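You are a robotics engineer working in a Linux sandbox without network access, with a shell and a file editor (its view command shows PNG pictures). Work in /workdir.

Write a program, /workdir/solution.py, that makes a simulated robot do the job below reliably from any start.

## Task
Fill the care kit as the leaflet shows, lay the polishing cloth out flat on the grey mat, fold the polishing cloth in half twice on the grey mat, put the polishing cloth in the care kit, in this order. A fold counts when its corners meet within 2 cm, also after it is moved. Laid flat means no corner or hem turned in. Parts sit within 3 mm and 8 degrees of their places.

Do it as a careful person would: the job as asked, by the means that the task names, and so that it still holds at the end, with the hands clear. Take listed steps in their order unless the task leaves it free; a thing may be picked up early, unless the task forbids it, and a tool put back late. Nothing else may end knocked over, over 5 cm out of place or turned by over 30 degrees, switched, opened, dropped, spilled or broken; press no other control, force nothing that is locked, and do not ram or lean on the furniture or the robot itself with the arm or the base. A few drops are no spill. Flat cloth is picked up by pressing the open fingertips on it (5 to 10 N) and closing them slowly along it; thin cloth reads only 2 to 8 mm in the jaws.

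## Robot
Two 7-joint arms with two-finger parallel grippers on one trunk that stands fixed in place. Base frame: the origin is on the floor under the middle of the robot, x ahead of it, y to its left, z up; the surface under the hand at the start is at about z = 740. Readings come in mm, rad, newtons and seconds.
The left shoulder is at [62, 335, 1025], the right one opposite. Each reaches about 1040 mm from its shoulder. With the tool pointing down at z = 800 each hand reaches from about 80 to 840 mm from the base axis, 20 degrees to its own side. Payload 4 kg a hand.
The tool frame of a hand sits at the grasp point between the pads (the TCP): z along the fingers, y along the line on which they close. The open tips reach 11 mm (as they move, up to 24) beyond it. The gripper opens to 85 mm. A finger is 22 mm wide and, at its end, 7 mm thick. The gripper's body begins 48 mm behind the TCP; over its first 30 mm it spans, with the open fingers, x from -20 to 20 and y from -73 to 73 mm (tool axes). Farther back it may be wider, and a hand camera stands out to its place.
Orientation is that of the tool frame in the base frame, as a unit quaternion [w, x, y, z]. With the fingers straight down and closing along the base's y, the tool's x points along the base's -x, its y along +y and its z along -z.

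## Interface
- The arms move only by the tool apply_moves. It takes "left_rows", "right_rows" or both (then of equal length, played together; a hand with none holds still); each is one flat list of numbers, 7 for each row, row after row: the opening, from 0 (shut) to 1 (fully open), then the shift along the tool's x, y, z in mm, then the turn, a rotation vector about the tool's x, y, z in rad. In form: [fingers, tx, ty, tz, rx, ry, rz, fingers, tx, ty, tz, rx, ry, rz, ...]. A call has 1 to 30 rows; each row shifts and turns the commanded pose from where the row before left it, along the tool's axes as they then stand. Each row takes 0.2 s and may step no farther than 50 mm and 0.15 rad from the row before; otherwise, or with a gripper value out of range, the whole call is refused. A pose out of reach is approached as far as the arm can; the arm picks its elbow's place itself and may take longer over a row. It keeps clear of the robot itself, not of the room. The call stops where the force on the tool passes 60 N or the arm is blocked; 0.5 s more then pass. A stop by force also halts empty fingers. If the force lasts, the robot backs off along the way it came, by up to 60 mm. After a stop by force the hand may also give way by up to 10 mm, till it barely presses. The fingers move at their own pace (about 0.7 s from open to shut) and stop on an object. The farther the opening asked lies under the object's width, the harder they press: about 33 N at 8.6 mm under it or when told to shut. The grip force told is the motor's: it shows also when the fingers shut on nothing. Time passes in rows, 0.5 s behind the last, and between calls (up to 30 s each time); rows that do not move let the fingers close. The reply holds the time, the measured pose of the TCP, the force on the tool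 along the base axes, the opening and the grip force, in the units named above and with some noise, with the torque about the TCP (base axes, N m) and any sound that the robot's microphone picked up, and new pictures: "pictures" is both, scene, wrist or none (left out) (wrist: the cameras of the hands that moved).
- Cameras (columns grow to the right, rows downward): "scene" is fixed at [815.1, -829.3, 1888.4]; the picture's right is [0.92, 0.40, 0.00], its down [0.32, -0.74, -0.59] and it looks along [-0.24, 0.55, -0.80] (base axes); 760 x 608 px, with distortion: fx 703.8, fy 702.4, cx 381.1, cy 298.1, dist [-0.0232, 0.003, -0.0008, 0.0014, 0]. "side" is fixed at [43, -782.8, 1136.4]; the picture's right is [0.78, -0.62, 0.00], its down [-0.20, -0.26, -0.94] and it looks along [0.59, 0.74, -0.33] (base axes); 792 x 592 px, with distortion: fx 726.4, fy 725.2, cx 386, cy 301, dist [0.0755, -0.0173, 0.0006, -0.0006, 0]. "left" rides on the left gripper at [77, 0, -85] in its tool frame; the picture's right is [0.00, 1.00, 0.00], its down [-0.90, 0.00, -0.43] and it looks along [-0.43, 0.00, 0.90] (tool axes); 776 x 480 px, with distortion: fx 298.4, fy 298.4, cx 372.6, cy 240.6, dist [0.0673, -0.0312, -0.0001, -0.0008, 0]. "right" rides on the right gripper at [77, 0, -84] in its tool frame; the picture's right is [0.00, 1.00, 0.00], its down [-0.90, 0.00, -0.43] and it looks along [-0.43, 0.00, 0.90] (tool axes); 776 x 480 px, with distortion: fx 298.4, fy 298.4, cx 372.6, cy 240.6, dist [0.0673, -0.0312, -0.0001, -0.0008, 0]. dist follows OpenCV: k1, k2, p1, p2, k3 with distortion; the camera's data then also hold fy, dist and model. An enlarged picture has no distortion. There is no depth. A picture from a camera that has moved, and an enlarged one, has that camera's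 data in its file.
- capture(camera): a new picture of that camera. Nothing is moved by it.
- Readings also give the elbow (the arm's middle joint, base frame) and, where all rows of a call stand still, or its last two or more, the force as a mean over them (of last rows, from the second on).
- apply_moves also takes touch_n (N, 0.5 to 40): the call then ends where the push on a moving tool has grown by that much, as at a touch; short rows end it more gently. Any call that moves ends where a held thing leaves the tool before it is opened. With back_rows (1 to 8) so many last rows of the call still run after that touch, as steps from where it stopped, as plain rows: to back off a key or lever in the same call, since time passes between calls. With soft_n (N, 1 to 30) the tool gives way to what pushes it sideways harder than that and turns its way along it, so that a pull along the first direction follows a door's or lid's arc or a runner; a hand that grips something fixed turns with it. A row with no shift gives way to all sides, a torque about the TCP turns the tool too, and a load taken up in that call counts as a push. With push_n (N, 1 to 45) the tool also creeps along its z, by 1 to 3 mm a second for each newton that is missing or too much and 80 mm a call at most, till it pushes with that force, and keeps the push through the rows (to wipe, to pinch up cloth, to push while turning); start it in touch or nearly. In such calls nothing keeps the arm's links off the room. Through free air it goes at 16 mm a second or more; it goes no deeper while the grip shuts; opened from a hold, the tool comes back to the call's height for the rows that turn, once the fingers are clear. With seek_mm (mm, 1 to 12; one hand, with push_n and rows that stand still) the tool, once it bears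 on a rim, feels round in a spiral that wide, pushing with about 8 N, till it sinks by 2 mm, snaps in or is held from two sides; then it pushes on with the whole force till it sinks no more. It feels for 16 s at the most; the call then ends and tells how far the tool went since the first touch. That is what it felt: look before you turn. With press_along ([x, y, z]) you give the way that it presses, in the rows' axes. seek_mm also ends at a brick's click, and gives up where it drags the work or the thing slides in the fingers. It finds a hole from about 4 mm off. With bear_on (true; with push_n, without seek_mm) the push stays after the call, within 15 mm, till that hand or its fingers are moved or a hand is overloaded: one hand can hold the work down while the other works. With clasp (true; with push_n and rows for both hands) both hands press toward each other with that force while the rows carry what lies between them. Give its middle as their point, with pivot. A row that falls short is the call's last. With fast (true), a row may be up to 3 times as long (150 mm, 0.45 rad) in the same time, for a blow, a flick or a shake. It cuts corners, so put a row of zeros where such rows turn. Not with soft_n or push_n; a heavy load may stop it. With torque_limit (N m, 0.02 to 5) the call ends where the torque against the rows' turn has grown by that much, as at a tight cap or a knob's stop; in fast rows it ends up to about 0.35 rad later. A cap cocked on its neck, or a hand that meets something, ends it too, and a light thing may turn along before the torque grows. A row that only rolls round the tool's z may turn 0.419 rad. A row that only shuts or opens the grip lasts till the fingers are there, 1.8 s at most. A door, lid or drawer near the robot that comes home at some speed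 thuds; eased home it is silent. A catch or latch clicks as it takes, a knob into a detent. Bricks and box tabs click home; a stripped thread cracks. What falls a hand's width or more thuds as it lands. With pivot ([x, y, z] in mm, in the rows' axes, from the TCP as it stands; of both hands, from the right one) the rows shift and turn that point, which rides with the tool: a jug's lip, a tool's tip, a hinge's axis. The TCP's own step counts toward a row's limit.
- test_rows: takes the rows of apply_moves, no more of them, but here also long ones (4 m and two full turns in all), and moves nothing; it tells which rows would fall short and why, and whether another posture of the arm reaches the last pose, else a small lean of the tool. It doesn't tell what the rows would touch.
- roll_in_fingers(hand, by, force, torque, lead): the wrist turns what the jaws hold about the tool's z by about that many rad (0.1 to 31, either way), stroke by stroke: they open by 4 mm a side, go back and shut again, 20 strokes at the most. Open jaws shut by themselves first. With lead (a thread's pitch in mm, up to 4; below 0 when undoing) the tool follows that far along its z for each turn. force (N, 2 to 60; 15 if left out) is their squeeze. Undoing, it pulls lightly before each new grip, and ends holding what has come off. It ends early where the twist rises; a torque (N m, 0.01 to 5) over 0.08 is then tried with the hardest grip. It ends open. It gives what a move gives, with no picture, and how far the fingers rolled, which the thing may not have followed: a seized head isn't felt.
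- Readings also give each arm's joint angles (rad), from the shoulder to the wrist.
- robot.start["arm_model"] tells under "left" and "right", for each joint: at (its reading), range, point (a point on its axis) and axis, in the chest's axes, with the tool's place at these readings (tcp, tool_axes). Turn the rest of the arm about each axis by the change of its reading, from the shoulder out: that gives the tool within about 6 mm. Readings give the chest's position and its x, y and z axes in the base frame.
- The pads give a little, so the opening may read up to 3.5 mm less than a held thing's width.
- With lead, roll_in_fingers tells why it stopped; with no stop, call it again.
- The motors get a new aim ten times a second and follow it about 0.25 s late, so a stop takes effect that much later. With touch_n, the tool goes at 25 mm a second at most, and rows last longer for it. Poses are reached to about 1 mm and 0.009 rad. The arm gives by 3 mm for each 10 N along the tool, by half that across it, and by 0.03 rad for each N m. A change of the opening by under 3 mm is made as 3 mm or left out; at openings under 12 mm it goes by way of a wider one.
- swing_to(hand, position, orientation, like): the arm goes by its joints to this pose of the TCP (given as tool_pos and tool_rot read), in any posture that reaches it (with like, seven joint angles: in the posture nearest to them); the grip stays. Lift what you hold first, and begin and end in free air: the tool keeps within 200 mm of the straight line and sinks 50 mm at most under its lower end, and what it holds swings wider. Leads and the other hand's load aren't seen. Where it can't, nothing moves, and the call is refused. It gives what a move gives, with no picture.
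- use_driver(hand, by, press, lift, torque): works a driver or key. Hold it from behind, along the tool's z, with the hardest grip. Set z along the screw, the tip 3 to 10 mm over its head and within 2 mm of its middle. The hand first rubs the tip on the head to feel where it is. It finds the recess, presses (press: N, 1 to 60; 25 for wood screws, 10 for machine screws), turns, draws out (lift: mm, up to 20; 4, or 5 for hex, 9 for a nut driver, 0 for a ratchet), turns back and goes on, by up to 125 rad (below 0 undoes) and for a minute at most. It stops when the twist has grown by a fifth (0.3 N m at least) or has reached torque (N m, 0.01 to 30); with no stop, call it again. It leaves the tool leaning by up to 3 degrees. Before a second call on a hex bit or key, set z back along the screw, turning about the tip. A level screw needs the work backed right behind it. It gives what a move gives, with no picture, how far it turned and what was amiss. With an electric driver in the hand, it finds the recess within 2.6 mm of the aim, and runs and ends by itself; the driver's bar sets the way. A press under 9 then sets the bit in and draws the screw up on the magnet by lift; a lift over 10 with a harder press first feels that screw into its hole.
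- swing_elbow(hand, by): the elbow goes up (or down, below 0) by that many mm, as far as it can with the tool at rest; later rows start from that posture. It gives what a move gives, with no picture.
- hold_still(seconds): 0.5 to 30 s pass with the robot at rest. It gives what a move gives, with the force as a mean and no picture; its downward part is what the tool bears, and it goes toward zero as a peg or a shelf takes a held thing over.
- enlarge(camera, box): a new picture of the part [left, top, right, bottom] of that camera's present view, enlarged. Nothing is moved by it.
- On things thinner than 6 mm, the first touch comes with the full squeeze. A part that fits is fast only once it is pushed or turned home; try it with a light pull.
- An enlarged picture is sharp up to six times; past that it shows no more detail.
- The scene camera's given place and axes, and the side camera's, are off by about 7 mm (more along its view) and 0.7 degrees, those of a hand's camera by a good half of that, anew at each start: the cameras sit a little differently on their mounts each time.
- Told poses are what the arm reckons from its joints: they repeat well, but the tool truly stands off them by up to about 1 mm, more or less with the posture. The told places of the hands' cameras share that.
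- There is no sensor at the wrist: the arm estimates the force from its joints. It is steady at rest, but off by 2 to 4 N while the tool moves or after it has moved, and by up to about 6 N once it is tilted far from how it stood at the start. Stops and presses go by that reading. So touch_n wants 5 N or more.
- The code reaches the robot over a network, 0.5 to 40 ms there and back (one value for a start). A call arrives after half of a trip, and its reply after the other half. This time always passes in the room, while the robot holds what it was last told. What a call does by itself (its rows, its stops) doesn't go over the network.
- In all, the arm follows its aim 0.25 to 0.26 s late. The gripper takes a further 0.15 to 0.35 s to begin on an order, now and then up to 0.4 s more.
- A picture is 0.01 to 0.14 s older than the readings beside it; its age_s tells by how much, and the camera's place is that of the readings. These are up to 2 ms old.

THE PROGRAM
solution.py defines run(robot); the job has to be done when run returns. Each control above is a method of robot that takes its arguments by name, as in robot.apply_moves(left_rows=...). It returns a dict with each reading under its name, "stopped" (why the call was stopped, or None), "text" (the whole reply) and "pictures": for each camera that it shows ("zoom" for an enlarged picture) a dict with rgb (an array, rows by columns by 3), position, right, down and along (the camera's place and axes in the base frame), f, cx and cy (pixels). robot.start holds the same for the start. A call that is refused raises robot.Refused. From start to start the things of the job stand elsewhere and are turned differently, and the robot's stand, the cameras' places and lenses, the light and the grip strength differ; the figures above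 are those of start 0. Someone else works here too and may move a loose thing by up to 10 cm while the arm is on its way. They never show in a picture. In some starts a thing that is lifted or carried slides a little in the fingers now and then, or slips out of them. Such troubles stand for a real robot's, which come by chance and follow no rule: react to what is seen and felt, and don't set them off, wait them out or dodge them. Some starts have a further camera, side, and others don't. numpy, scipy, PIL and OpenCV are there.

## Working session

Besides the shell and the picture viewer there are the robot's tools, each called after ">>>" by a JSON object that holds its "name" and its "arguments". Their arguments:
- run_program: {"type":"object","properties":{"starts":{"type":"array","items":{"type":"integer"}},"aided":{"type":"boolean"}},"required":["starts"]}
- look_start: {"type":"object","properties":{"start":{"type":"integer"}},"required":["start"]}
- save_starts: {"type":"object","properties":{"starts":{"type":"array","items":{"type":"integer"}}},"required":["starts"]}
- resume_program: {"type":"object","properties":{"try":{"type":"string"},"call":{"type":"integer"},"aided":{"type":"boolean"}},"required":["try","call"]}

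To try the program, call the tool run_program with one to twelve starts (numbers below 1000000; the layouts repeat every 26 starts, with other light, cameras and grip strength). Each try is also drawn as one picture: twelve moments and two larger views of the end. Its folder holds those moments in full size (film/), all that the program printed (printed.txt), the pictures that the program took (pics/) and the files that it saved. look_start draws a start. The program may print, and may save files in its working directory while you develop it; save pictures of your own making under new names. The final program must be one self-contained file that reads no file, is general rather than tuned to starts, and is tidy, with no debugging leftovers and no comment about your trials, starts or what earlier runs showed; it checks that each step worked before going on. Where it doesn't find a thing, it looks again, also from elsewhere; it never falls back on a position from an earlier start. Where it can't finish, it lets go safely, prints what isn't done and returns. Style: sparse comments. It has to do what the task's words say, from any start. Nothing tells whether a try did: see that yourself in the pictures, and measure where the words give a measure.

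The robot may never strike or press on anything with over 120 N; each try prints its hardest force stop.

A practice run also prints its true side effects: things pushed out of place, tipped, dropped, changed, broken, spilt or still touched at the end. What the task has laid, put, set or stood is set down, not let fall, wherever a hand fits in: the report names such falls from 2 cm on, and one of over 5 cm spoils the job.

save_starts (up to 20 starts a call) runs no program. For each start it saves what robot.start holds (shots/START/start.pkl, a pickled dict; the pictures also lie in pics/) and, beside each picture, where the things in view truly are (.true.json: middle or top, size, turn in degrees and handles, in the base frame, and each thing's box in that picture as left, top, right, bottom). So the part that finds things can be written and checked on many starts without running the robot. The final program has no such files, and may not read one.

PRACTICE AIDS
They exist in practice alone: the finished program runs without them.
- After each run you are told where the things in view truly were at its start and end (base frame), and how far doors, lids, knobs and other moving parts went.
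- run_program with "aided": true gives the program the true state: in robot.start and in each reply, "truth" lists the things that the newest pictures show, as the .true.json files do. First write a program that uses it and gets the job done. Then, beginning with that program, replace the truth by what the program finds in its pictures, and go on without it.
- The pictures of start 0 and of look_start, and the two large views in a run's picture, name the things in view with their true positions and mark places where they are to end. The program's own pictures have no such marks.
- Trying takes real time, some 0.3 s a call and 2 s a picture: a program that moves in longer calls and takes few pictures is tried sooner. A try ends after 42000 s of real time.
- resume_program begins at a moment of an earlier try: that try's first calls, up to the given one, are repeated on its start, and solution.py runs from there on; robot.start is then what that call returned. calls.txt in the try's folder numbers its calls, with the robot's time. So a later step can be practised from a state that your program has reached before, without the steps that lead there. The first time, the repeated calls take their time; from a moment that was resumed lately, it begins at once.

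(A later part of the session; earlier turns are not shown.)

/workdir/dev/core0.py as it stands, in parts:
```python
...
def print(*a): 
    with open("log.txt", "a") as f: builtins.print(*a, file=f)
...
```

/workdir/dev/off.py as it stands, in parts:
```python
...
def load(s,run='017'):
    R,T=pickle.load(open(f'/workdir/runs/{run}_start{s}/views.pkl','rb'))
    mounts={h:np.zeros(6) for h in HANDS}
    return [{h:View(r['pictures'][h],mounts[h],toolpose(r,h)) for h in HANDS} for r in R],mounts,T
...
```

```bash
cd /workdir; for f in dev/mk.sh dev/mkr.sh dev/w1.py dev/wc.py dev/e2.py dev/e3.py dev/spy.py dev/show.sh dev/tv.py; do echo "=== $f"; cat $f; done; ls runs | tail -20
```

```text
=== dev/mk.sh
#!/bin/bash
cd /workdir; cat src/[a-i]_*.py dev/spy.py dev/wc.py dev/w0.py "$@" > solution.py; python dev/undef.py solution.py
=== dev/mkr.sh
#!/bin/bash
# dev/mkr.sh source_run experiment.py : builds a resume experiment
cd /workdir; n=$(ls runs | tail -1 | cut -c1-3); cat src/[a-i]_*.py dev/spy.py dev/wc.py dev/w0.py dev/v0.py "$2" > solution.py
echo "FIRST = $((10#$n + 1))" >> solution.py; echo "CAL = \"$(grep -h '^cal' runs/$1/log.txt | head -1)\"" >> solution.py; python dev/undef.py solution.py
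=== dev/w1.py
class Enough(Exception): pass
_reached = Folder.reached
def reached(self, stage, cloth):
    r = _reached(self, stage, cloth)
    if stage: log('   reached', stage, bool(r))
    if not r and self.arms.reply['t'] > LIMIT: raise Enough()
    return r
Folder.reached = reached
_put_down = Folder.put_down
def put_down(self):
    import sys; log('   MISHAP', repr(sys.exc_info()[1])[:150]); _put_down(self)
Folder.put_down = put_down
LIMIT = 400
def run(robot):
    robot = Spy(robot); arms = Arms(robot); mat, kit, views = survey(arms); f = Folder(arms, mat, kit)
    try:
        f.put_away(); log('DONE', arms.reply['t'], f.kit, TRUTH['care kit']['centre'])
    except (Trouble, Enough) as e:
        log('TROUBLE', repr(e)); say(arms, 'trouble', *HANDS)
=== dev/wc.py
def ints(a): return np.round(a).astype(int).tolist()
def tc():
    c = TRUTH['polishing cloth']; return np.array(c['own_corners'], float), c
def cloth_truth():
    if 'polishing cloth' not in TRUTH: return ''
    C, c = tc(); P = C[:, :2]
    return f"T {ints(P)} open={c['lies_open']} top={c['top_z']:.0f} max={max(norm(a - b) for a in P for b in P):.0f}"
def traced(cls, name, after=None):
    old = getattr(cls, name, None)
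    if old is None: return
    def new(self, *a, **k):
        if after is None: log(f"[{self.arms.robot.n}] t={self.arms.reply['t']} {name}")
        r = old(self, *a, **k)
        if after: after(self, r, *a, **k)
        return r
    setattr(cls, name, new)
def widths(arms): return ' '.join(f"{h[0]}={arms.read(h, 'grip_width')}/{arms.read(h, 'finger_force'):.0f}" for h in HANDS)
def seen(self, o, *a, **k): log(f"  [{self.arms.robot.n}] see A={o.area:.3f} L={ints(o.lengths)} tips={[int(t.angle) for t in o.tips()]}", cloth_truth())
for name in ('spread', 'tug', 'shake_out', 'put_down', 'fold_once', 'fold_twice', 'stow', 'flatten', 'untuck'): traced(Folder, name)
traced(Folder, 'look', seen); traced(Folder, 'stow', seen)
traced(Folder, 'pinch', lambda self, r, grip, width, *a, **k: log('   pinch', width, widths(self.arms)))
=== dev/e2.py
def note(self, tag):
    log('   ', tag, widths(self.arms), ints(tc()[0]))
Folder.note = note
def run(robot):
    arms, f = resumed(robot, CAL); log(os.getcwd(), variant()); mat = f.mat
    v1 = [dict(sweep=58), dict(stop=-20), dict(iron=-1.5, stop=-3)][variant() % 3]; log(v1)
    sq = f.fold_twice(f.look(azimuth=20), **v1); log(ints(tc()[0])); snap(arms, level(sq.centre, CLOTH + 20), 110)
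=== dev/e3.py
def zoom(arms, hand="right"):
    arms.robot.enlarge(camera=hand, box=[300, 205, 446, 319])
def run(robot):
    arms, f = resumed(robot, CAL); log(os.getcwd(), variant()); mat = f.mat
    pin, thick, press, skew = [(46, 2.0, 3, 0), (25, 1.8, 3, 0), (38, 2.0, 3, 45), (28, 1.8, 3, 45)][variant() % 4]
    strip = f.look(azimuth=20)
    point, along = strip.line(2); F = Frame(*point[:2], bearing(along))
    x, y = F.local(strip.points).T; lane = y[x < x.min() + 40].min() + 14
    P = F.at(x[abs(y - lane) < 8].min() + pin, lane); W = pin + 12
    if skew: along = heading(F.yaw + skew); P = F.at(x[abs(y - lane) < 8].min(), lane - 13) + along * pin
    def grip(z, w):
        tilt = math.degrees(math.asin(thick / (max(w, 14) + 6)))
        return {"right": touching(P - along * w / 2 + UP * z, turn(heading(F.yaw + skew - 90), tilt) @ aim(F.yaw + skew - 90, 0), w)}
    ws = np.linspace(W, 13, int((W - 13) / 4) + 1)[1:]
    arms.go(f.aside("left"), grip(110, W), grip(14, W)); arms.go(grip(5, W), grip(0, W), grip(-press, W), grip(-press, W), *(grip(-press, w) for w in ws)); say(arms, 'w', 'right'); zoom(arms)
    arms.go(grip(-2, 0), grip(-2, 0)); say(arms, 'shut', 'right'); zoom(arms)
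    arms.go({"right": Pose(width=12.5)}, {"right": Pose(width=0)}); say(arms, 'again', 'right'); zoom(arms)
    arms.go({"right": arms.moved("right", UP * 25)}, step=12, pictures="wrist"); say(arms, 'up', 'right'); zoom(arms); log(ints(tc()[0]))
=== dev/spy.py
# ---- development only
import os, pickle, time
TRUTH = {}
np.set_printoptions(precision=1, suppress=True, linewidth=200)
def log(*a):
    with open("log.txt", "a") as f: print(*a, file=f)
def startno(): return int(re.search(r"start(\d+)", os.getcwd())[1])
def say(arms, tag, *hands):
    r = arms.reply
    log(f"[{arms.robot.n}] t={r['t']} {tag}", *[f"| {h[0]} p={r[h+'_tool_pos']} F={r[h+'_contact_force']} w={r[h+'_grip_width']} gf={r[h+'_finger_force']}" for h in hands])
def snap(arms, centre, half=170):
    c = arms.robot.start['pictures'].get('side')
    if c is None: return
    d = centre - c["position"]; z = d @ c["along"]; u, v = c["cx"] + c["f"] * d @ c["right"] / z, c["cy"] + c["f"] * d @ c["down"] / z
    k = half * c["f"] / z; H, W = c["rgb"].shape[:2]
    try: arms.robot.enlarge(camera='side', box=[int(max(0, u - k)), int(max(0, v - k * .78)), int(min(W, u + k)), int(min(H, v + k * .78))])
    except Exception as e: log('snap', e)
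class Spy:
    def __init__(self, robot): self.robot, self.start, self.n, self.Refused = robot, robot.start, 0, robot.Refused; self.note(robot.start, 'start')
    def note(self, r, name):
        for t in r.get("truth") or []: TRUTH[t["name"] + ("_top" if "top" in t else "")] = t
        extra = [l[:260] for l in r["text"].split("\n") if not l.startswith(("left_", "right_", "chest", "t:")) and "joints allow" not in l and l.strip() and name not in ('start', 'enlarge', 'capture')]
        if extra: log(f"    <{self.n}>", *extra)
        if r.get("pictures") and name != 'enlarge':
            slim = {k: v for k, v in r.items() if k != 'pictures'}
            slim['pictures'] = {c: {k: v for k, v in p.items() if k != 'rgb'} for c, p in r['pictures'].items()}
            pickle.dump((slim, dict(TRUTH)), open(f"r{self.n:03d}.pkl", "wb"))
    def __getattr__(self, name):
        def call(**kw):
            r = getattr(self.robot, name)(**kw); self.n += 1; self.note(r, name); return r
        return call
=== dev/show.sh
#!/bin/bash
cd /workdir; date; for r in $(ls runs | tail -${1:-1}); do tail -n +2 runs/$r/log.txt | cut -c1-240; done
python - "$@" <<'PY'
import sys, glob, cv2, os
sys.path.insert(0, 'dev'); from mont import mont
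n = int(sys.argv[1]) if len(sys.argv) > 1 else 1
fs = [f for r in sorted(os.listdir('runs'))[-n:] for f in sorted(glob.glob(f'runs/{r}/pics/*zoom.png'))]; W = int(sys.argv[3]) if len(sys.argv) > 3 else 520
ims = [cv2.resize(cv2.imread(f), (W, int(W * .78)), interpolation=cv2.INTER_AREA) for f in fs]
if ims: cv2.imwrite('view/z.png', mont(ims, int(sys.argv[2]) if len(sys.argv) > 2 else 3, 1.0, [f[5:8] + '/' + f[-12:-9] for f in fs]))
PY
=== dev/tv.py
# top views:  python dev/tv.py cols scale half run:call,call ...   (call '*' = all looks)
import sys; exec(open('/workdir/dev/pv.py').read())
ims=[];lab=[]; half=int(sys.argv[3])
for arg in sys.argv[4:]:
    run,calls=arg.split(':'); run=glob.glob(f'/workdir/runs/{run[:3]}_start{run[4:]}*')[0]; V=list(views_of(run))
    calls=[int(c) for c in re.findall(r'\[(\d+)\] see',open(run+'/log.txt').read())] if calls=='*' else [int(c) for c in calls.split(',')]
    for c in calls:
        c=max(x[0] for x in V if x[0]<=c); vs=[v for n,h,v,T,r in V if n==c]; T=[T for n,h,v,T,r in V if n==c][0]; m=T['grey mat_top']['top'] if half>200 else T['polishing cloth']['centre']
        ch=Chart(vec(m[0],m[1],742 if half>200 else m[2]),(half,half),half/230)
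        v=vs[-1]; im=np.uint8(np.clip(v.sample(v.rgb,ch.points),0,255))[::-1,::-1,::-1].copy()
        if len(vs)>1:
            cl=v.sample(v.clear,ch.points)[::-1,::-1]<.5; im[cl]=np.uint8(np.clip(vs[0].sample(vs[0].rgb,ch.points),0,255))[::-1,::-1,::-1][cl]
        for i,p in enumerate(T['polishing cloth']['own_corners']):
            q=v.hit(v.rays(v.project(vec(*p))),ch.origin[2]); u=(ch.origin+2*half-q)[:2]/ch.cell
            cv2.circle(im,(int(u[1]),int(u[0])),3,((0,0,255),(0,160,0),(255,0,0),(255,0,255))[i],1)
        ims.append(im); lab.append(f"{run.split('start')[1]}/{c}")
cv2.imwrite('/workdir/view/z.png',mont(ims,int(sys.argv[1]),float(sys.argv[2]),lab))
043_start316
043_start317
043_start318
043_start319
043_start320
043_start321
043_start322
043_start323
044_start312
044_start317
044_start319
044_start321
045_start338
045_start339
045_start340
045_start345
045_start346
045_start353
045_start357
045_start360
```

```bash
cd /workdir; cat src/g_parts.py; cat dev/v0.py dev/w0.py dev/w2.py
```

```text
# ---------------------------------------------------------------- filling the kit

Grip = namedtuple("Grip", "hand azimuth lean room useful")

INSERTING = 50, 25              # azimuth and lean of the right hand at the sockets
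RIGHTING_LEAN = 55              # a toppled part is taken at this lean and turned by a right angle


def upright(seen):
    return seen.axis[2] > 0.7


def grasp(part, seen, axes):
    """The open hand round the part."""
    width = 2 * part.radius
    if abs(seen.axis[2]) > 0.7:
        base = seen.foot if upright(seen) else seen.foot + seen.axis * part.height
        return Pose(base + UP * part.grip - axes[:, 2] * (tip_length(width) - 1), axes, width + 16)
    point = seen.foot + seen.axis * min(part.grip, part.height / 2 + 2) - UP * min(part.radius - 2.5, 10)
    return touching(point, axes, width)._replace(width=width + 16)


def workable(hand, pose):
    return in_reach(hand, pose) and in_reach(hand, pose._replace(place=level(pose.place, TABLE + 125)))


def room(pose, obstacles):
    """The hand's least level distance from upright cylinders (x, y, top, radius) that reach up to it."""
    tip, half = tip_length(pose.width), pose.width / 2
    points = [(x, s * (half + y), tip - z) for x in (-12, 12) for s in (1, -1) for y, z in ((0, 0), (9, 0), (10, 20), (18, 40), (28, 62))]
    points += [(x, y, z) for x, z, wide in ((-22, -48, 45), (22, -48, 45), (60, -75, 25), (102, -80, 25), (-45, -80, 35), (-75, -110, 30))
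               for y in (-wide, 0, wide)]
    points = pose.place + np.array(points) @ pose.axes.T
    gaps = np.linalg.norm(points[:, None, :2] - obstacles[:, :2], axis=2) - obstacles[:, 3]
    return float(np.min(gaps, where=points[:, 2:] < obstacles[:, 2] + 6, initial=99))


class Packer:
    """Only the right hand reaches the sockets; what is too far for it, the left hand brings nearer."""

    def __init__(self, arms, mat, kit, views):
        self.arms, self.mat, self.kit = arms, mat, kit
        self.seated = []
        self.seen = {part: locate(part, views, mat.at(50, 370), (290, 220)) for part in PARTS}
        self.note_cloth(views)

    def note_cloth(self, views):
        chart = Chart(self.mat.at(z=CLOTH + 6), (260, 360), 2.0)
        self.cloth = chart.points[::4, ::4][cloth_mask(views, chart)[::4, ::4] > 0]

    def socket(self, part, z=KIT_FLOOR):
        return self.kit.at(*SOCKETS[PARTS.index(part), :2], z)

    def empty(self):
        return [i for i, part in enumerate(PARTS) if part not in self.seated]

    def obstacles(self, but):
        rim = [(x, y) for x in (-262, 40) for y in range(-105, 106, 15)] + [(x, y) for y in (-112, 112) for x in range(-260, 41, 15)]
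        rows = [[*self.kit.at(x, y, KIT_RIM), 2] for x, y in rim]
        for part, seen in self.seen.items():
            if seen and part is not but:
                for share in (0.25, 0.75):
                    middle = seen.foot + seen.axis * part.height * share
                    rows.append([*middle[:2], seen.foot[2] + sink(part, -seen.axis), part.radius])
        return np.array(rows)

    def rest(self, hand):
        place = self.mat.at(-150, 0) if hand == "right" else self.mat.at(-170, 0)
        return {hand: Pose(vec(max(place[0], 450), 570 if hand == "left" else -290, TABLE + 250), aim(0, 22), 85)}

    def risen(self, *hands, height=125):
        """The leg, if one is needed, that lifts the hands clear of the parts."""
        places = {hand: self.arms.goal[hand].place for hand in hands}
        leg = {hand: Pose(level(place, TABLE + height)) for hand, place in places.items() if place[2] < TABLE + height - 5}
        return [{**leg, "step": 25}] if leg else []

    def call(self, hand):
        """Clears the table's middle for one hand."""
        other = HANDS[hand == "left"]
        if norm(self.arms.goal[other].place - self.rest(other)[other].place) > 10:
            self.arms.go(*self.risen(other), self.rest(other))
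        self.arms.ease()

    # Looking

    def search(self, part):
        """Looks over the whole table, from other places each time."""
        arms, mat = self.arms, self.mat
        for back, height in ((-130, 300), (-40, 330), (-170, 230)):
            views = []
            for y, azimuth in ((0, 0), (130, 15), (-110, -15)):
                views += arms.look(*self.risen(*HANDS, height=170), {
                    hand: Pose(level(vec(max(470, mat.x + back), np.clip(mat.y, -40, 30) + SIDE[hand] * 210 + 30 + y), TABLE + height), aim(azimuth, 25), 85)
                    for hand in HANDS}).values()
            self.note_cloth(views)
            found = [locate(part, views, mat.at(x, y), half) for x, y, half in ((50, 380, (290, 210)), (-30, 0, (210, 200)), (-20, -330, (220, 160)))]
            self.seen[part] = max(filter(None, found), key=lambda seen: seen.score, default=None)
            if self.seen[part]:
                return
        raise Trouble(f"the {part.name} is not to be seen")

    def viewpoints(self, hand, point):
        """Two poses in reach from which the point is seen near and aslant."""
        for offset in (0, -40, 40, -80, 80, -110):
            for lean in (25, 44):
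                azimuth = bearing(point - SHOULDER[hand]) + offset
                ahead, aside = heading(azimuth), heading(azimuth + 90)
                shifts = -ahead * 160, aside * np.sign(aside @ vec(-1, 0.5, 0)) * 70 - ahead * 85
                poses = [Pose(level(point, TABLE + 125) + shift, aim(azimuth, lean), 85) for shift in shifts]
                if all(in_reach(hand, pose) for pose in poses):
                    return poses
        raise Blocked("a part cannot be looked at")

    def inspect(self, part, hand):
        """Finds the part and its neighbours anew from close by."""
        point = self.seen[part].foot
        self.call(hand)
        views = [self.arms.look(*self.risen(hand), {hand: pose})[hand] for pose in self.viewpoints(hand, point)]
        self.seen[part] = locate(part, views, point, (130, 130))
        for other, seen in self.seen.items():
            if other is not part and other not in self.seated:
                found = locate(other, views, point, (130, 130))
                self.seen[other] = found if found and found.score > 0.6 else seen

    def check_sockets(self, parts):
        arms, kit = self.arms, self.kit
        self.call("right")
        views = [arms.look(*self.risen("right"), {"right": Pose(kit.at(-125, y, TABLE + 150), aim(kit.yaw + 20, 25), 85)})["right"] for y in (-70, 20)]
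        self.kit = track_kit(views, kit, [i for i, part in enumerate(PARTS) if part not in parts]) or kit
        self.seated = [part for part in parts if is_seated(part, views, self.socket(part))]
        self.seen.update({part: Sighting(self.socket(part), UP, 1.0) for part in parts})

    # Planning

    def choose_grip(self, part, seen):
        """The hand and attitude that leave room round the part; a useful grip can insert it or, if toppled, right it."""
        obstacles, options = self.obstacles(part), []
        for hand in HANDS:
            radial = bearing(seen.foot - SHOULDER[hand])
            around = radial + np.arange(-100, 101, 10)
            if upright(seen):
                attitudes = [(azimuth, lean) for lean in {"left": (20, 32, 44), "right": INSERTING[1:]}[hand] for azimuth in around]
            elif seen.axis[2] < -0.7:
                attitudes = [(azimuth, RIGHTING_LEAN) for azimuth in around]
            else:
                footward = bearing(-seen.axis)
                attitudes = [(footward, RIGHTING_LEAN)] + [(footward + flip, lean) for flip in (0, 180) for lean in (25, 10, -10)]
            for azimuth, lean in attitudes:
                pose, askew = grasp(part, seen, aim(azimuth, lean)), abs(wrap(azimuth - radial))
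                if askew < 105 and workable(hand, pose):
                    gap = room(pose, obstacles)
                    useful = hand == "right" if upright(seen) else lean == RIGHTING_LEAN
                    merit = min(gap, 22) + 4 * min(gap - 6, 0) + 16 * useful - 0.05 * askew - 0.15 * abs(lean - 25) * upright(seen)
                    options.append((merit, Grip(hand, wrap(azimuth), lean, gap, useful)))
        return max(options, default=(0, None))[1]

    def free_spot(self, part, grip):
        """A bare place from which the part can be taken usefully; gives the part's pose there, the hand's and its azimuth."""
        hand, seen, others = grip.hand, self.seen[part], self.obstacles(part)
        held, righting = grasp(part, seen, aim(grip.azimuth, grip.lean)), grip.lean == RIGHTING_LEAN

        def merit(spot):
            bare = min(np.linalg.norm(self.cloth[:, :2] - spot[:2], axis=1).min(initial=200),
                       (np.linalg.norm(others[:, :2] - spot[:2], axis=1) - others[:, 3]).min() - 25) - part.radius
            y = self.mat.local(spot)[1] - MAT_HALF
            return min(bare, 45) + 3 * min(bare - 15, 0) + 8 * (y > 0) - 15 * (abs(y) < part.radius + 4) - 0.05 * abs(spot[0] - 530)

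        best = -np.inf, None
        for spot in sorted((self.mat.at(x, y) for x in range(-175, -20, 25) for y in range(80, 340, 25)), key=merit, reverse=True):
            for offset in (-90, 90, -75, 75) if righting else (0, -30, 30, -60, 60, -85, 85, -100, 100):
                azimuth = bearing(spot - SHOULDER[hand]) + SIDE[hand] * offset
                axes = aim(azimuth, grip.lean - 90 * righting)
                spin = axes @ held.axes.T
                axis = spin @ seen.axis
                goal = Sighting(spot + UP * sink(part, axis) - level(axis) * part.height / 2, axis, 1.0)
                pose = Pose(goal.foot + spin @ (held.place - seen.foot), axes, held.width)
                onward = all(workable(hand, pose._replace(axes=aim(azimuth, lean))) for lean in (grip.lean, grip.lean - 45 * righting)) \
                    and workable(hand, pose) and self.choose_grip(part, goal)
                gap = min(room(pose, others), onward.room, 20) - 25 * (not onward.useful) if onward else -np.inf
                if gap > 12:
                    return goal, pose, azimuth
                best = max(best, (gap, (goal, pose, azimuth)), key=lambda option: option[0])
        if best[1] is None:
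            raise Trouble(f"there is no free place for the {part.name}")
        return best[1]

    # Handling

    def take(self, part, grip):
        arms, hand, width = self.arms, grip.hand, 2 * part.radius
        pose = grasp(part, self.seen[part], aim(grip.azimuth, grip.lean))
        arms.go({hand: pose._replace(place=level(pose.place, TABLE + 125))}, {hand: pose._replace(place=pose.place + UP * 45), "step": 25},
                {hand: pose, "step": 14}, {hand: Pose()}, {hand: Pose(width=width + 3)}, {hand: Pose(width=width - 7 - 3 * (part.colour == "black")), "rows": 2},
                {hand: Pose(), "rows": 2})
        if not arms.holds(hand) or arms.pose(hand).width > width + 4:
            raise Slipped(f"the {part.name} was missed")

    def carry(self, part, hand, *poses, clear=0.0):
        """Legs that lift the part just over all that is in the way and take it to above the poses."""
        now, base = self.arms.goal[hand], self.seen[part].foot[2] - sink(part, self.seen[part].axis)
        track = np.linspace(now.place[:2], poses[-1].place[:2], 40)
        things = np.vstack([self.obstacles(part), np.c_[self.cloth[:, :2], np.tile((TABLE + 32, 0), (len(self.cloth), 1))]])
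        gaps = np.linalg.norm(things[:, None, :2] - track, axis=2).min(1) - things[:, 3]
        top = things[gaps < part.radius + 40, 2].max(initial=max(base, TABLE + clear)) + 10
        z = now.place[2] - base + max(top, base + 10, TABLE + clear)
        return [{hand: Pose(level(now.place, z)), "step": 18}] + [{hand: Pose(level(pose.place, z), pose.axes)} for pose in poses]

    def move(self, hand, *legs, **options):
        return self.arms.go(*legs, step=30, holding=[hand], **options)

    def let_go(self, part, hand):
        arms = self.arms
        arms.go({hand: Pose(width=2 * part.radius + 9), "rows": 2}, {hand: Pose(), "rows": 2}, {hand: arms.moved(hand, UP * 36), "step": 14},
                *self.risen(hand))

    def set_down(self, part, hand, place):
        self.move(hand, {hand: Pose(place + UP * 14), "step": 20})
        self.move(hand, {hand: Pose(place - UP * 4), "step": 6}, touch_n=6)
        self.let_go(part, hand)

    def shift(self, part, grip):
        """Brings the part to a free place, and rights it on the way if the grip allows."""
        hand = grip.hand
        goal, pose, azimuth = self.free_spot(part, grip)
        self.take(part, grip)
        turning = [Pose(pose.place, aim(azimuth, grip.lean))] * (grip.lean == RIGHTING_LEAN)
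        self.move(hand, *self.carry(part, hand, *turning, pose, clear=50 * len(turning)))
        self.set_down(part, hand, pose.place)
        self.seen[part] = goal

    def insert(self, part, grip):
        arms, hand, seen = self.arms, "right", self.seen[part]
        standing = Sighting(np.zeros(3), UP, 1.0)
        self.take(part, grip)
        for attempt in range(3):
            kit, axes = self.kit, aim(self.kit.yaw + INSERTING[0], INSERTING[1])
            reach = grasp(part, standing, axes).place
            before = self.socket(part, INSERT_TOP + 22) - heading(kit.yaw) * 70
            legs = self.carry(part, hand, Pose(before + reach, axes)) if attempt == 0 else []
            self.move(hand, *legs, {hand: Pose(before + reach, axes), "step": 20})
            view = arms.look({hand: Pose()}, holding=[hand])[hand]
            self.kit = track_kit([view], kit, self.empty()) or kit
            if norm(self.kit.at() - kit.at()) < 15:
                break
        due = arms.pose(hand).place - reach
        reach = reach + due - foot_in_hand(part, view, due, unit(level(axes[:, 0])))
        self.move(hand, {hand: Pose(self.socket(part, INSERT_TOP + 22) + reach), "step": 24}, {hand: Pose(self.socket(part, INSERT_TOP + 12) + reach)})
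        self.move(hand, {hand: Pose(self.socket(part, KIT_FLOOR - 3) + reach), "step": 5}, touch_n=8)

        def depth():
            return INSERT_TOP + reach[2] - arms.pose(hand).place[2]

        self.note(f"inhand {reach - grasp(part, standing, axes).place} depth {depth():.1f}")
        press = {"push_n": 10, "press_along": (axes.T @ -UP).tolist()}
        if depth() < 12:
            self.move(hand, {hand: Pose(), "rows": 5}, **press)
        if depth() < 4:
            self.move(hand, {hand: Pose(), "rows": 8}, seek_mm=5, **press)
        if depth() < 4:
            floor = self.kit.at(-120, 0, KIT_FLOOR)
            self.move(hand, {hand: arms.moved(hand, UP * 25), "step": 12}, {hand: Pose(level(floor, INSERT_TOP + 22) + reach)})
            self.set_down(part, hand, floor + reach)
            self.seen[part] = seen._replace(foot=floor)
        else:
            self.let_go(part, hand)
            self.check_sockets(self.seated + [part])

    def advance(self, part):
        if self.seen[part] is None or not self.choose_grip(part, self.seen[part]):
            self.search(part)
        before = self.seen[part]
        grip = self.choose_grip(part, before)
        if grip is None:
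            raise Trouble(f"the {part.name} is out of reach")
        self.inspect(part, grip.hand)
        seen = self.seen[part]
        again = seen and self.choose_grip(part, seen)
        if again and again.hand == grip.hand and norm(seen.foot - before.foot) < 30:
            (self.insert if upright(seen) and again.useful else self.shift)(part, again)

    def release(self):
        """After a mishap: lowers what is still held until it bears on something, and opens the hands."""
        arms = self.arms
        for hand in HANDS:
            if arms.holds(hand):
                arms.go({hand: Pose(level(arms.goal[hand].place, TABLE + 25)), "step": 6}, touch_n=6)
            if arms.goal[hand].width < 85:
                arms.go({hand: Pose(width=min(85, arms.pose(hand).width + 14)), "rows": 4}, *self.risen(hand))

    def fill(self):
        for _ in range(40):
            part = next((part for part in PARTS if part not in self.seated), None)
            if part is None:
                return
            try:
                self.advance(part)
            except (Slipped, Blocked):
                self.release()
                self.seen[part] = None
        raise Trouble(f"the {part.name} would not go into its socket")

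    def note(self, tag):
        pass


def resumed(robot, text):
    robot = Spy(robot); arms = Arms(robot)
    m = eval(re.search(r"cal (\[.*?\]) (\[.*?\])", text)[2]); M = eval(re.search(r"(\{'left.*?\})", text)[1], {'array': np.array})
    for h in HANDS: arms.mounts[h][:] = M[h]; arms.goal[h] = arms.goal[h]._replace(width=85 if arms.goal[h].width > 84 else arms.goal[h].width)
    log(text); mat = Frame(m[0] + 0.5, m[1], 0); return arms, Folder(arms, mat, Frame(mat.x + 92, mat.y - 322, 0))
def snap(arms, centre, half=170, cam='side'):
    if cam not in CAMS:
        try: CAMS[cam] = arms.robot.capture(camera=cam)['pictures'][cam]
        except Exception: CAMS[cam] = None
    c = CAMS[cam]
    if c is None: return
    d = centre - c["position"]; z = d @ c["along"]; u, v = c["cx"] + c["f"] * d @ c["right"] / z, c["cy"] + c["f"] * d @ c["down"] / z
    k = half * c["f"] / z; H, W = c["rgb"].shape[:2]
    arms.robot.enlarge(camera=cam, box=[int(max(0, u - k)), int(max(0, v - k * .78)), int(min(W, u + k)), int(min(H, v + k * .78))])
CAMS = {}
def variant():
    """Counts the runs of this solution, so that several resumes in a row try several variants."""
    mine = int(os.path.basename(os.getcwd())[:3]) if os.path.basename(os.getcwd())[:3].isdigit() else 0
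    return mine - FIRST
_survey = survey
def survey(arms):
    mat, kit, views = _survey(arms); log('cal', ints(mat), TRUTH['grey mat_top']['top'], arms.mounts); return mat, kit, views
def note(self, tag):
    log('   ', tag, widths(self.arms), ints(tc()[0]))
Folder.note = note
Packer.note = lambda self, tag: log('   ', tag)
def part_truth(part):
    t = TRUTH.get(part.name)
    return t and (vec(*t['centre']), t['tilt'])
def seen_line(part, s):
    t = part_truth(part)
    if s is None or t is None: return f"{part.colour} seen={s is not None} true={t}"
    return f"{part.colour} at {ints(s.foot)} err={s.foot + s.axis * part.height / 2 - t[0]} tilt={math.degrees(math.acos(np.clip(s.axis[2], -1, 1))):.0f}/{t[1]} s={s.score:.2f}"
def ptrace(name, after=None):
    old = getattr(Packer, name)
    def new(self, *a, **k):
        if after is None: log(f"[{self.arms.robot.n}] t={self.arms.reply['t']} {name}", *[x.colour if isinstance(x, Part) else f"{x.hand[0]} az={x.azimuth:.0f} lean={x.lean} room={x.room:.0f}" for x in a if isinstance(x, (Part, Grip))])
        r = old(self, *a, **k)
        if after: after(self, r, *a, **k)
        return r
    setattr(Packer, name, new)
for name in ('search', 'shift', 'insert', 'release'): ptrace(name)
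ptrace('__init__', lambda self, r, *a: [log('  survey', seen_line(p, s)) for p, s in self.seen.items()])
for name in ('inspect', 'search'): ptrace(name, lambda self, r, part, *a: log(f'  [{self.arms.robot.n}] saw', seen_line(part, self.seen[part])))
ptrace('take', lambda self, r, part, grip: log('   took', widths(self.arms), part_truth(part)))
_is_seated = is_seated
def is_seated(part, views, foot):
    r = _is_seated(part, views, foot); t = part_truth(part); log('   seated', part.colour, r, *is_seated.last, 'true', t[0] - foot - UP * part.height / 2, t[1]); return r
def run(robot):
    robot = Spy(robot); arms = Arms(robot); mat, kit, views = survey(arms)
    try:
        Packer(arms, mat, kit, views).fill(); log('DONE', arms.reply['t'])
    except Trouble as e:
        log('TROUBLE', repr(e)); say(arms, 'trouble', *HANDS); arms.go({h: Pose() for h in HANDS}, pictures='both')
```

```bash
cd /workdir; cat runs/045_start353/log.txt | cut -c1-260; cat runs/045_start353/printed.txt | tail -30; ls runs/045_start353; cat runs/045_start353/calls.txt | cut -c1-150 | head -60
```

```text
cal [565, -10, 0] [565.0, -10.0, 740.0] {'left': array([-0.3, -2.4,  5. , -0.1,  0. ,  0.3]), 'right': array([ 0.4,  6.2, -3. ,  2.4,  2.5,  3.4])}
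  [6] see A=0.421 L=[339, 56, 299, 140] tips=[93, 115, 85, 90, 98] T [[441, 35], [395, -40], [659, -67], [658, 176]] open=0.45 top=772 max=340
[6] t=31.9 flatten
[6] t=31.9 spread
   pinch 38 l=6.8/12 r=6.8/12
  [16] see A=0.913 L=[288, 284, 287, 280] tips=[84, 91, 91, 97] T [[422, 130], [432, -159], [719, -130], [710, 151]] open=0.94 top=750 max=416
[16] t=60.5 tug
  [18] see A=0.939 L=[288, 285, 295, 296] tips=[84, 94, 89, 95] T [[428, 134], [435, -155], [731, -137], [716, 159]] open=0.98 top=747 max=421
[18] t=67.5 tug
  [20] see A=0.950 L=[294, 297, 297, 294] tips=[88, 92, 89, 85] T [[418, 142], [433, -159], [731, -137], [714, 157]] open=0.99 top=747 max=423
   reached 1 True
[20] t=73.5 fold_once
   pinch 42 l=2.0/28 r=2.0/28
  [26] see A=0.491 L=[303, 146, 299, 146] tips=[90, 96, 87, 88] T [[405, -87], [405, -88], [699, -29], [698, -30]] open=0.51 top=752 max=300
   reached 2 True
[26] t=92.8 fold_twice
   pinch 58 l=2.4/27 r=4.4/3
    beneath 0.00 l=2.4/28 r=2.8/28 [[465, -78, 790], [464, -78, 793], [696, -31, 745], [697, -29, 741]]
    tail [620. -61.  -5.] l=2.4/28 r=2.8/28 [[476, -56, 855], [476, -55, 858], [618, -57, 745], [619, -56, 741]]
    open l=55.5/0 r=56.0/0 [[578, -58, 757], [597, -56, 758], [619, -57, 746], [619, -56, 741]]
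  [35] see A=0.250 L=[147, 152, 148, 144] tips=[99, 109, 94, 106] T [[620, -61], [629, -56], [620, -58], [619, -56]] open=0.27 top=759 max=10
   reached 3 True
[35] t=128.5 stow
   pinch 60 l=5.6/4 r=5.2/6
    hang l=3.2/28 r=2.8/28 [[584, -58, 778], [582, -41, 760], [572, -41, 759], [567, -31, 752]]
  [46] see A=0.250 L=[141, 149, 135, 160] tips=[98, 112, 124, 91, 108] T [[575, -405], [587, -390], [584, -390], [575, -374]] open=0.26 top=772 max=31
   reached 4 True
DONE 158.2 Frame(x=np.float64(655.2040713624127), y=np.float64(-334.08052966902903), yaw=np.float64(-0.336281251149068)) [545.0, -332.0, 753.0]
calls.txt
film
film.png
log.txt
pics
printed.txt
r000.pkl
r003.pkl
r004.pkl
r005.pkl
r006.pkl
r016.pkl
r018.pkl
r020.pkl
r026.pkl
r029.pkl
r030.pkl
r034.pkl
r036.pkl
r037.pkl
r045.pkl
r046.pkl
solution.py
1 9.8 s swing_to
2 19.5 s swing_to
3 20.4 s apply_moves
4 24.9 s apply_moves
5 28.7 s apply_moves
6 31.9 s apply_moves
7 34.5 s apply_moves
8 43.6 s apply_moves
9 46.7 s apply_moves
10 47.8 s apply_moves
11 48.9 s apply_moves
12 50.5 s apply_moves
13 51.6 s apply_moves
14 55.5 s apply_moves
15 58.4 s apply_moves
16 60.5 s apply_moves
17 65.2 s apply_moves
18 67.5 s apply_moves
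19 71.8 s apply_moves
20 73.5 s apply_moves
21 76.7 s apply_moves
22 81.3 s apply_moves
23 83.4 s apply_moves
24 87.1 s apply_moves
25 89.8 s apply_moves
26 92.8 s apply_moves
27 98.2 s apply_moves
28 102.6 s apply_moves
29 104.2 s apply_moves
30 107.3 s apply_moves
31 110.3 s apply_moves
32 112.0 s apply_moves
33 114.5 s apply_moves
34 118.7 s apply_moves
35 128.5 s swing_to
36 131.2 s apply_moves
37 132.8 s apply_moves
38 137.0 s apply_moves
39 140.9 s apply_moves
40 142.6 s apply_moves
41 145.7 s apply_moves
42 149.1 s apply_moves
43 151.6 s apply_moves
44 152.5 s apply_moves
45 156.7 s apply_moves
46 158.2 s apply_moves
```

```bash
cd /workdir; python -c "import mujoco" 2>&1; python -c "import numba" 2>&1; which gcc cc g++ clang; grep -l "stow" runs/*/log.txt | tr '\n' ' '; echo; grep -n "def untuck" -A32 src_v44/h_cloth.py; grep -n "def missing" -A22 src_v44/e_cloth_sight.py; grep -c untuck runs/*/log.txt | grep -v ":0"; python - <<'E'
import pickle
r,T=pickle.load(open('runs/045_start353/r034.pkl','rb')); print(T['polishing cloth'])
r,T=pickle.load(open('runs/045_start353/r046.pkl','rb')); print(T['polishing cloth'])
E
```

```text
Traceback (most recent call last):
  File "<string>", line 1, in <module>
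    import numba
ModuleNotFoundError: No module named 'numba'
runs/020_start106/log.txt runs/020_start108/log.txt runs/020_start118/log.txt runs/020_start120/log.txt runs/022_start118/log.txt runs/023_start130/log.txt runs/023_start132/log.txt runs/023_start134/log.txt runs/023_start135/log.txt runs/023_start136/log.txt runs/023_start141/log.txt runs/023_start145/log.txt runs/023_start149/log.txt runs/023_start152/log.txt runs/024_start157/log.txt runs/024_start158/log.txt runs/024_start159/log.txt runs/024_start160/log.txt runs/024_start161/log.txt runs/024_start162/log.txt runs/024_start167/log.txt runs/024_start178/log.txt runs/030_start157/log.txt runs/031_start157/log.txt runs/038_start157/log.txt runs/039_start157/log.txt runs/045_start339/log.txt runs/045_start345/log.txt runs/045_start346/log.txt runs/045_start353/log.txt 
146:    def untuck(self, cloth, corner, on_top):
147-        """A corner turned under rolls out when the cloth over it is drawn inward; one turned over is drawn outward."""
148-        due, gap = cloth.missing(corner)
149-        hand = HANDS[corner > 1]
150-        self.stroke({hand: (due + gap * 1.7, -gap * 1.7) if on_top else (due + gap * 2 + unit(gap) * 20, gap * 2 + unit(gap) * 12)})
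151-
152-    def trail(self, hand):
153-        """Lets the cloth hang from one hand and draws it down along the mat's diagonal."""
154-        arms, other = self.arms, HANDS[hand == "left"]
155-        end, way = self.mat.at(105, SIDE[hand] * 115, CLOTH), heading(SIDE[hand] * 45)
156-        azimuth = -SIDE[hand] * 30
157-
158-        def at(back, z, w=0):
159-            point = end - way * (back - w / 2) + UP * z
160-            return {hand: touching(point, aim(azimuth, least_lean(hand, level(point, CLOTH + max(z, 40)), azimuth, 15 + int(z / 16))), w)}
161-
162-        high = max(arms.goal[hand].place[2], TABLE + 200)
163-        arms.go({other: Pose(level(arms.goal[other].place, high))}, self.aside(other))
164-        arms.go({hand: Pose(level(arms.goal[hand].place, high))}, at(340, 330), at(380, 410), {**at(380, 410), "rows": 3},
165-                at(250, 270), at(60, 65), at(20, 16), {**at(0, 5), "step": 10}, step=35, holding=[hand])
166-        self.unpinch(lambda z, w: at(0, z, w), self.CORNER_PINCH + 8)
167-
168-    def shake_out(self, cloth):
169-        """Hangs the cloth from one tip, which undoes its folds."""
170-        options = [(hand, grip) for tip in cloth.tips() for hand in HANDS for sense in (1, -1)
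171-                   for grip in [self.corner_grip(hand, tip, sense)] if grip]
172-        x, y = self.kit.local(cloth.centre)
173-        if y < 115:
174-            hand, point = "right", self.kit.at(np.clip(x, -220, -85), np.clip(y, -55, 55), KIT_FLOOR + 2)
175-            axes = aim(self.kit.yaw, 10)
176-        elif options:
177-            hand, (point, _, axes) = options[self.chance.integers(len(options))]
178-        else:
73:    def missing(self, corner):
74-        """From where the corner should be to the nearest point of the rim."""
75-        (a, u), (b, v) = self.line(corner - 1), self.line(corner)
76-        due = a + u * np.cross(b - a, v)[2] / np.cross(u, v)[2]
77-        return due, min(self.points - due, key=norm)
78-
79-    def is_open(self):
80-        """All four corners are out; ripples may remain."""
81-        return self.area > 0.83 and self.lengths.min() > 225
82-
83-    def is_sharp(self, corner):
84-        return any(tip.angle < 112 and norm(tip.place - self.corners[corner]) < 5 for tip in self.tips())
85-
86-    def is_flat(self):
87-        return self.area > 0.92 and self.lengths.min() > 277 and all(map(self.is_sharp, range(4)))
88-
89-
{'name': 'polishing cloth', 'centre': [552.0, 16.0, 744.0], 'corners': [[629.0, -56.0, 747.0], [629.0, 90.0, 746.0], [482.0, 89.0, 749.0], [482.0, -64.0, 743.0]], 'top_z': 759.0, 'own_corners': [[620.0, -61.0, 753.0], [629.0, -56.0, 747.0], [620.0, -58.0, 745.0], [619.0, -56.0, 741.0]], 'lies_open': 0.27}
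{'name': 'polishing cloth', 'centre': [507.0, -325.0, 750.0], 'corners': [[575.0, -405.0, 752.0], [579.0, -244.0, 749.0], [442.0, -258.0, 754.0], [442.0, -409.0, 756.0]], 'top_z': 772.0, 'own_corners': [[575.0, -405.0, 752.0], [587.0, -390.0, 755.0], [584.0, -390.0, 750.0], [575.0, -374.0, 745.0]], 'lies_open': 0.26}which: no gcc in (/usr/local/sbin:/usr/local/bin:/usr/sbin:/usr/bin:/sbin:/bin)
which: no cc in (/usr/local/sbin:/usr/local/bin:/usr/sbin:/usr/bin:/sbin:/bin)
which: no g++ in (/usr/local/sbin:/usr/local/bin:/usr/sbin:/usr/bin:/sbin:/bin)
which: no clang in (/usr/local/sbin:/usr/local/bin:/usr/sbin:/usr/bin:/sbin:/bin)
```

View /workdir/runs/045_start353/film.png

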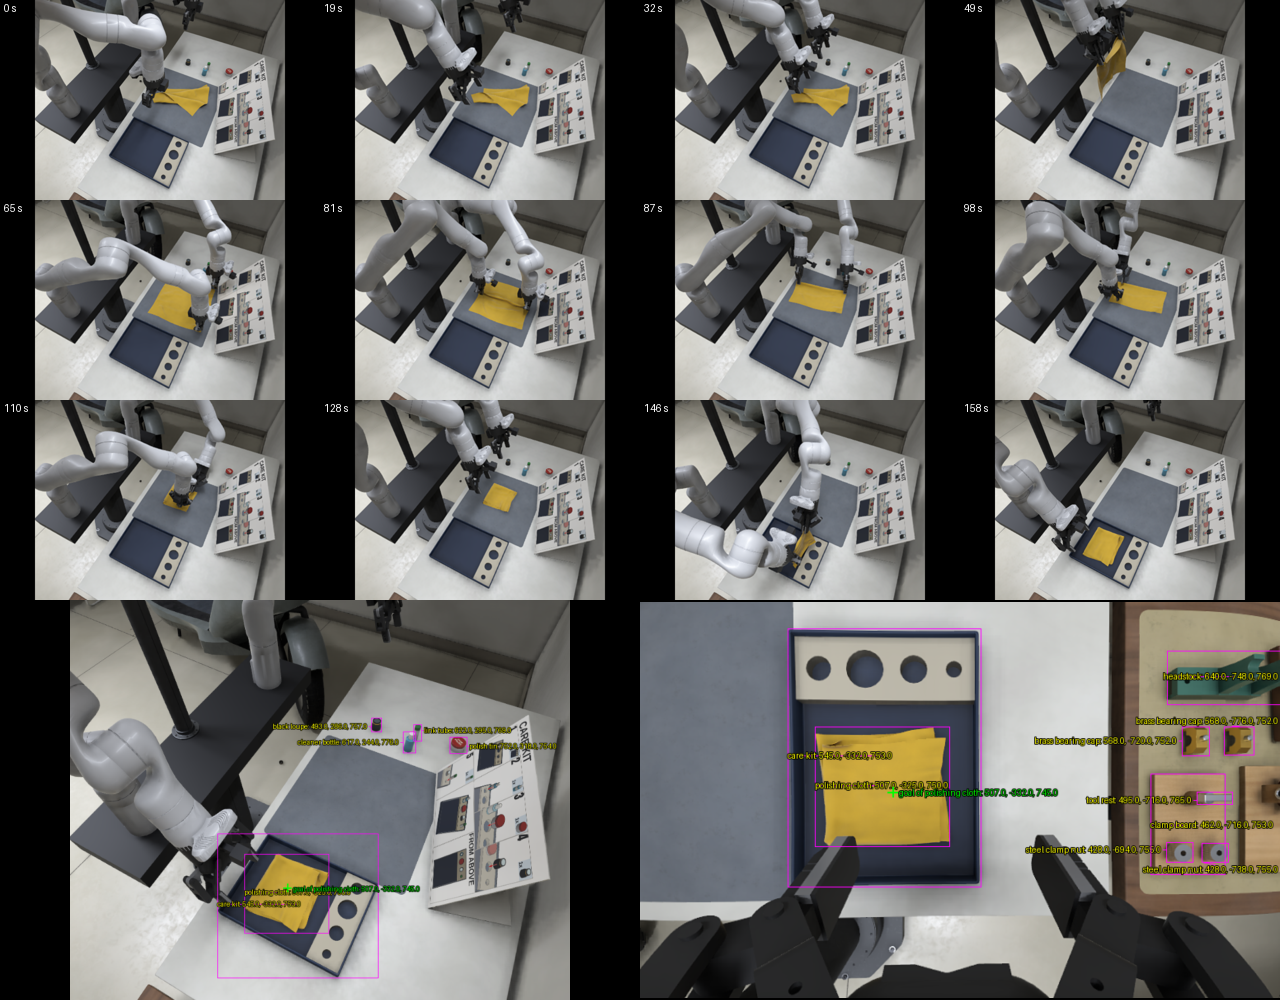

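```bash
cd /workdir; for r in 020_start106 020_start108 020_start118 020_start120 022_start118 023_start130 023_start132 023_start134 023_start135 023_start136 023_start141 023_start145 023_start149 023_start152 024_start157 024_start158 024_start159 024_start160 024_start161 024_start162 024_start167 024_start178 030_start157 031_start157 038_start157 039_start157; do echo "== $r"; grep -B1 -A4 " stow" runs/$r/log.txt | grep -E "see|pinch" | cut -c1-170 | sed 's/tips=\[[^]]*\]//'; done; grep -n "def stow" -A24 src_v23/h_cloth.py
```

```text
== 020_start106
  [43] see A=0.287 L=[144, 153, 136, 177]  T [[746, -4], [725, -80], [726, -66], [756, -8]] open=0.3 top=771 max=79
   pinch 60 l=3.1/27 r=2.8/27
  [51] see A=0.278 L=[177, 158, 117, 175]  T [[718, -253], [667, -416], [668, -399], [698, -265]] open=0.28 top=773 max=171
  [52] see A=0.260 L=[178, 159, 121, 168]  T [[718, -253], [667, -416], [668, -399], [698, -265]] open=0.28 top=773 max=171
== 020_start108
  [37] see A=0.271 L=[145, 150, 153, 156]  T [[719, -67], [700, -82], [705, -57], [715, -43]] open=0.28 top=759 max=42
   pinch 60 l=5.4/5 r=4.8/4
  [45] see A=0.262 L=[133, 162, 152, 159]  T [[644, -348], [636, -354], [620, -342], [633, -327]] open=0.27 top=769 max=27
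  [46] see A=0.250 L=[133, 157, 156, 140]  T [[644, -348], [636, -354], [620, -342], [633, -327]] open=0.27 top=769 max=27
== 020_start118
  [33] see A=0.255 L=[149, 149, 152, 143]  T [[680, -76], [670, -81], [667, -63], [678, -57]] open=0.28 top=769 max=25
   pinch 60 l=5.5/7 r=6.4/15
  [42] see A=0.250 L=[125, 159, 140, 164]  T [[580, -317], [570, -316], [561, -298], [573, -290]] open=0.26 top=770 max=28
== 020_start120
  [54] see A=0.305 L=[147, 153, 133, 202]  T [[638, 29], [661, -94], [665, -65], [697, 13]] open=0.31 top=772 max=125
   pinch 60 l=4.1/4 r=2.7/25
  [62] see A=0.299 L=[168, 161, 116, 215]  T [[593, -222], [568, -429], [569, -398], [605, -295]] open=0.3 top=781 max=209
  [63] see A=0.269 L=[156, 164, 117, 188]  T [[593, -222], [568, -429], [569, -398], [605, -295]] open=0.3 top=781 max=209
== 022_start118
  [13] see A=0.256 L=[134, 149, 155, 143]  T [[681, -74], [671, -79], [656, -82], [664, -78]] open=0.28 top=760 max=26
   pinch 60 l=4.1/13 r=7.2/16
  [21] see A=0.254 L=[121, 161, 157, 141]  T [[590, -260], [572, -256], [573, -291], [586, -273]] open=0.26 top=772 max=35
== 023_start130
  [34] see A=0.257 L=[142, 144, 168, 128]  T [[701, -63], [673, -81], [679, -74], [679, -79]] open=0.27 top=765 max=33
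   pinch 52 l=2.8/6 r=5.2/2
  [43] see A=0.297 L=[94, 181, 137, 249]  T [[673, -208], [682, -237], [520, -451], [627, -328]] open=0.3 top=783 max=287
== 023_start132
  [34] see A=0.253 L=[147, 144, 153, 152]  T [[693, -77], [677, -84], [686, -66], [688, -70]] open=0.27 top=760 max=20
   pinch 58 l=4.3/8 r=4.3/9
  [43] see A=0.250 L=[151, 144, 127, 156]  T [[572, -413], [573, -412], [547, -395], [555, -396]] open=0.25 top=774 max=31
== 023_start134
  [38] see A=0.289 L=[149, 147, 133, 176]  T [[632, 49], [686, -63], [673, -81], [672, 24]] open=0.3 top=784 max=136
   pinch 52 l=4.2/5 r=0.0/31
== 023_start135
  [35] see A=0.248 L=[143, 140, 159, 147]  T [[697, -76], [680, -78], [681, -70], [691, -70]] open=0.26 top=764 max=17
   pinch 46 l=6.5/15 r=4.3/8
  [44] see A=0.279 L=[196, 145, 169, 89]  T [[517, -356], [629, -231], [502, -352], [512, -348]] open=0.27 top=796 max=175
== 023_start136
  [33] see A=0.250 L=[149, 145, 150, 154]  T [[684, -89], [655, -69], [678, -73], [680, -78]] open=0.27 top=754 max=35
   pinch 58 l=4.6/9 r=7.6/20
  [42] see A=0.252 L=[141, 158, 140, 153]  T [[503, -413], [527, -396], [494, -397], [503, -401]] open=0.26 top=764 max=33
== 023_start141
  [36] see A=0.262 L=[140, 146, 167, 138]  T [[707, -65], [687, -79], [677, -80], [687, -75]] open=0.28 top=764 max=34
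   pinch 52 l=6.5/8 r=1.7/26
  [45] see A=0.310 L=[105, 286, 29, 241]  T [[713, -118], [717, -140], [575, -359], [688, -199]] open=0.31 top=783 max=278
== 023_start145
  [36] see A=0.252 L=[149, 147, 152, 128]  T [[682, -66], [674, -68], [663, -77], [681, -70]] open=0.27 top=763 max=22
   pinch 46 l=2.5/3 r=2.8/6
  [45] see A=0.314 L=[204, 119, 291, 109]  T [[680, -207], [672, -209], [476, -411], [475, -401]] open=0.32 top=782 max=288
== 023_start149
  [34] see A=0.262 L=[132, 148, 159, 142]  T [[698, -71], [686, -75], [674, -83], [686, -79]] open=0.28 top=760 max=27
== 023_start152
  [38] see A=0.254 L=[145, 144, 153, 160]  T [[688, -86], [665, -74], [682, -68], [688, -67]] open=0.27 top=756 max=26
   pinch 52 l=2.8/10 r=4.4/8
  [47] see A=0.259 L=[132, 166, 128, 155]  T [[560, -417], [577, -412], [538, -390], [554, -389]] open=0.27 top=772 max=45
== 024_start157
   pinch 60 l=6.7/11 r=6.4/14
  [45] see A=0.310 L=[101, 152, 135, 221]  T [[732, -295], [713, -358], [736, -300], [675, -232]] open=0.31 top=777 max=132
== 024_start158
   pinch 60 l=2.0/21 r=4.3/6
  [45] see A=0.267 L=[154, 149, 145, 149]  T [[668, -315], [642, -356], [646, -293], [661, -301]] open=0.27 top=775 max=63
== 024_start159
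   pinch 60 l=5.2/6 r=2.3/42
  [44] see A=0.319 L=[127, 141, 147, 224]  T [[686, -223], [735, -310], [732, -287], [674, -238]] open=0.33 top=766 max=100
== 024_start160
   pinch 60 l=3.9/5 r=8.4/14
  [51] see A=0.290 L=[148, 114, 174, 160]  T [[475, -295], [489, -379], [546, -332], [500, -281]] open=0.28 top=784 max=99
== 024_start161
   pinch 60 l=2.3/43 r=4.3/13
  [50] see A=0.291 L=[118, 154, 126, 215]  T [[600, -179], [645, -273], [633, -245], [584, -183]] open=0.3 top=776 max=109
== 024_start162
   pinch 60 l=4.4/5 r=3.7/23
  [47] see A=0.136 L=[82, 173, 58, 162]  T [[511, -423], [478, -461], [504, -364], [500, -352]] open=0.15 top=812 max=111
== 024_start167
   pinch 60 l=7.2/7 r=6.8/13
  [50] see A=0.260 L=[157, 150, 135, 149]  T [[683, -203], [647, -253], [627, -191], [668, -206]] open=0.27 top=768 max=65
== 024_start178
   pinch 60 l=2.4/40 r=3.2/14
  [51] see A=0.323 L=[104, 170, 143, 194]  T [[605, -223], [663, -366], [695, -311], [656, -261]] open=0.32 top=788 max=154
== 030_start157
   pinch 60 l=5.6/4 r=2.4/26
  [23] see A=0.259 L=[163, 137, 146, 148]  T [[581, -272], [737, -399], [744, -397], [737, -396]] open=0.27 top=780 max=205
== 031_start157
   pinch 50 l=4.8/7 r=8.3/16
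  [23] see A=0.264 L=[156, 154, 147, 148]  T [[681, -309], [732, -391], [748, -407], [746, -403]] open=0.27 top=772 max=119
== 038_start157
   pinch 60 l=7.7/11 r=4.0/27
  [22] see A=0.248 L=[141, 155, 143, 154]  T [[730, -407], [733, -404], [706, -406], [702, -405]] open=0.25 top=769 max=31
== 039_start157
   pinch 50 l=6.1/11 r=8.3/13
  [23] see A=0.249 L=[132, 155, 149, 154]  T [[745, -398], [742, -395], [733, -397], [731, -395]] open=0.25 top=771 max=14
294:    def stow(self, square, pin=40, slant=-6, tilt=28):
295-        """Takes the open end, so that the corners stay together: one finger pins it, the other ploughs it up."""
296-        arms, kit, width = self.arms, self.kit, pin + 12
297-        fold = square.sides[1][20:-20]
298-        azimuth = bearing(fold[-1] - fold[0]) + 90
299-        frame = Frame(*square.centre[:2], azimuth)
300-        x, y = frame.local(square.points).T
301-        sides = {hand: SIDE[hand] * ((SIDE[hand] * y)[x > x.max() - 55].max() - 15) for hand in HANDS}
302-        pins = {hand: frame.at(x[abs(y - side) < 16].max() - pin, side) for hand, side in sides.items()}
303-
304-        def grip(z, w):
305-            return abreast({hand: point + heading(azimuth) * w / 2 + UP * (z + 0.5) for hand, point in pins.items()}, azimuth, slant, w)
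306-
307-        wide = {hand: pose._replace(place=pose.place + heading(azimuth + 90) * SIDE[hand] * 25) for hand, pose in grip(110, width).items()}
308-        if not self.pinch(grip, width, wide, grip(35, width)):
309-            raise Slipped("the folded cloth was missed")
310-        self.note("plough")
311-        length, half = CLOTH_SIZE / 2 - pin, norm(pins["left"] - pins["right"]) / 2
312-        arms.go({hand: arms.moved(hand, vec(-50, 0, length + 42)) for hand in HANDS}, step=30, holding=HANDS)
313-        self.note("hang")
314-        self.lay_square(kit.at(-184, 0, KIT_FLOOR + 1), kit.yaw, half, length, 25, tilt, 45)
315-        arms.go(self.lifted(60), {**self.aside("left"), "right": Pose(kit.at(-215, 0, TABLE + 200), aim(kit.yaw, 25), 85)})
316-        return Outline([arms.look({"right": Pose()})["right"]], kit.at(-150, 0, KIT_FLOOR + 4))
317-
318-
```

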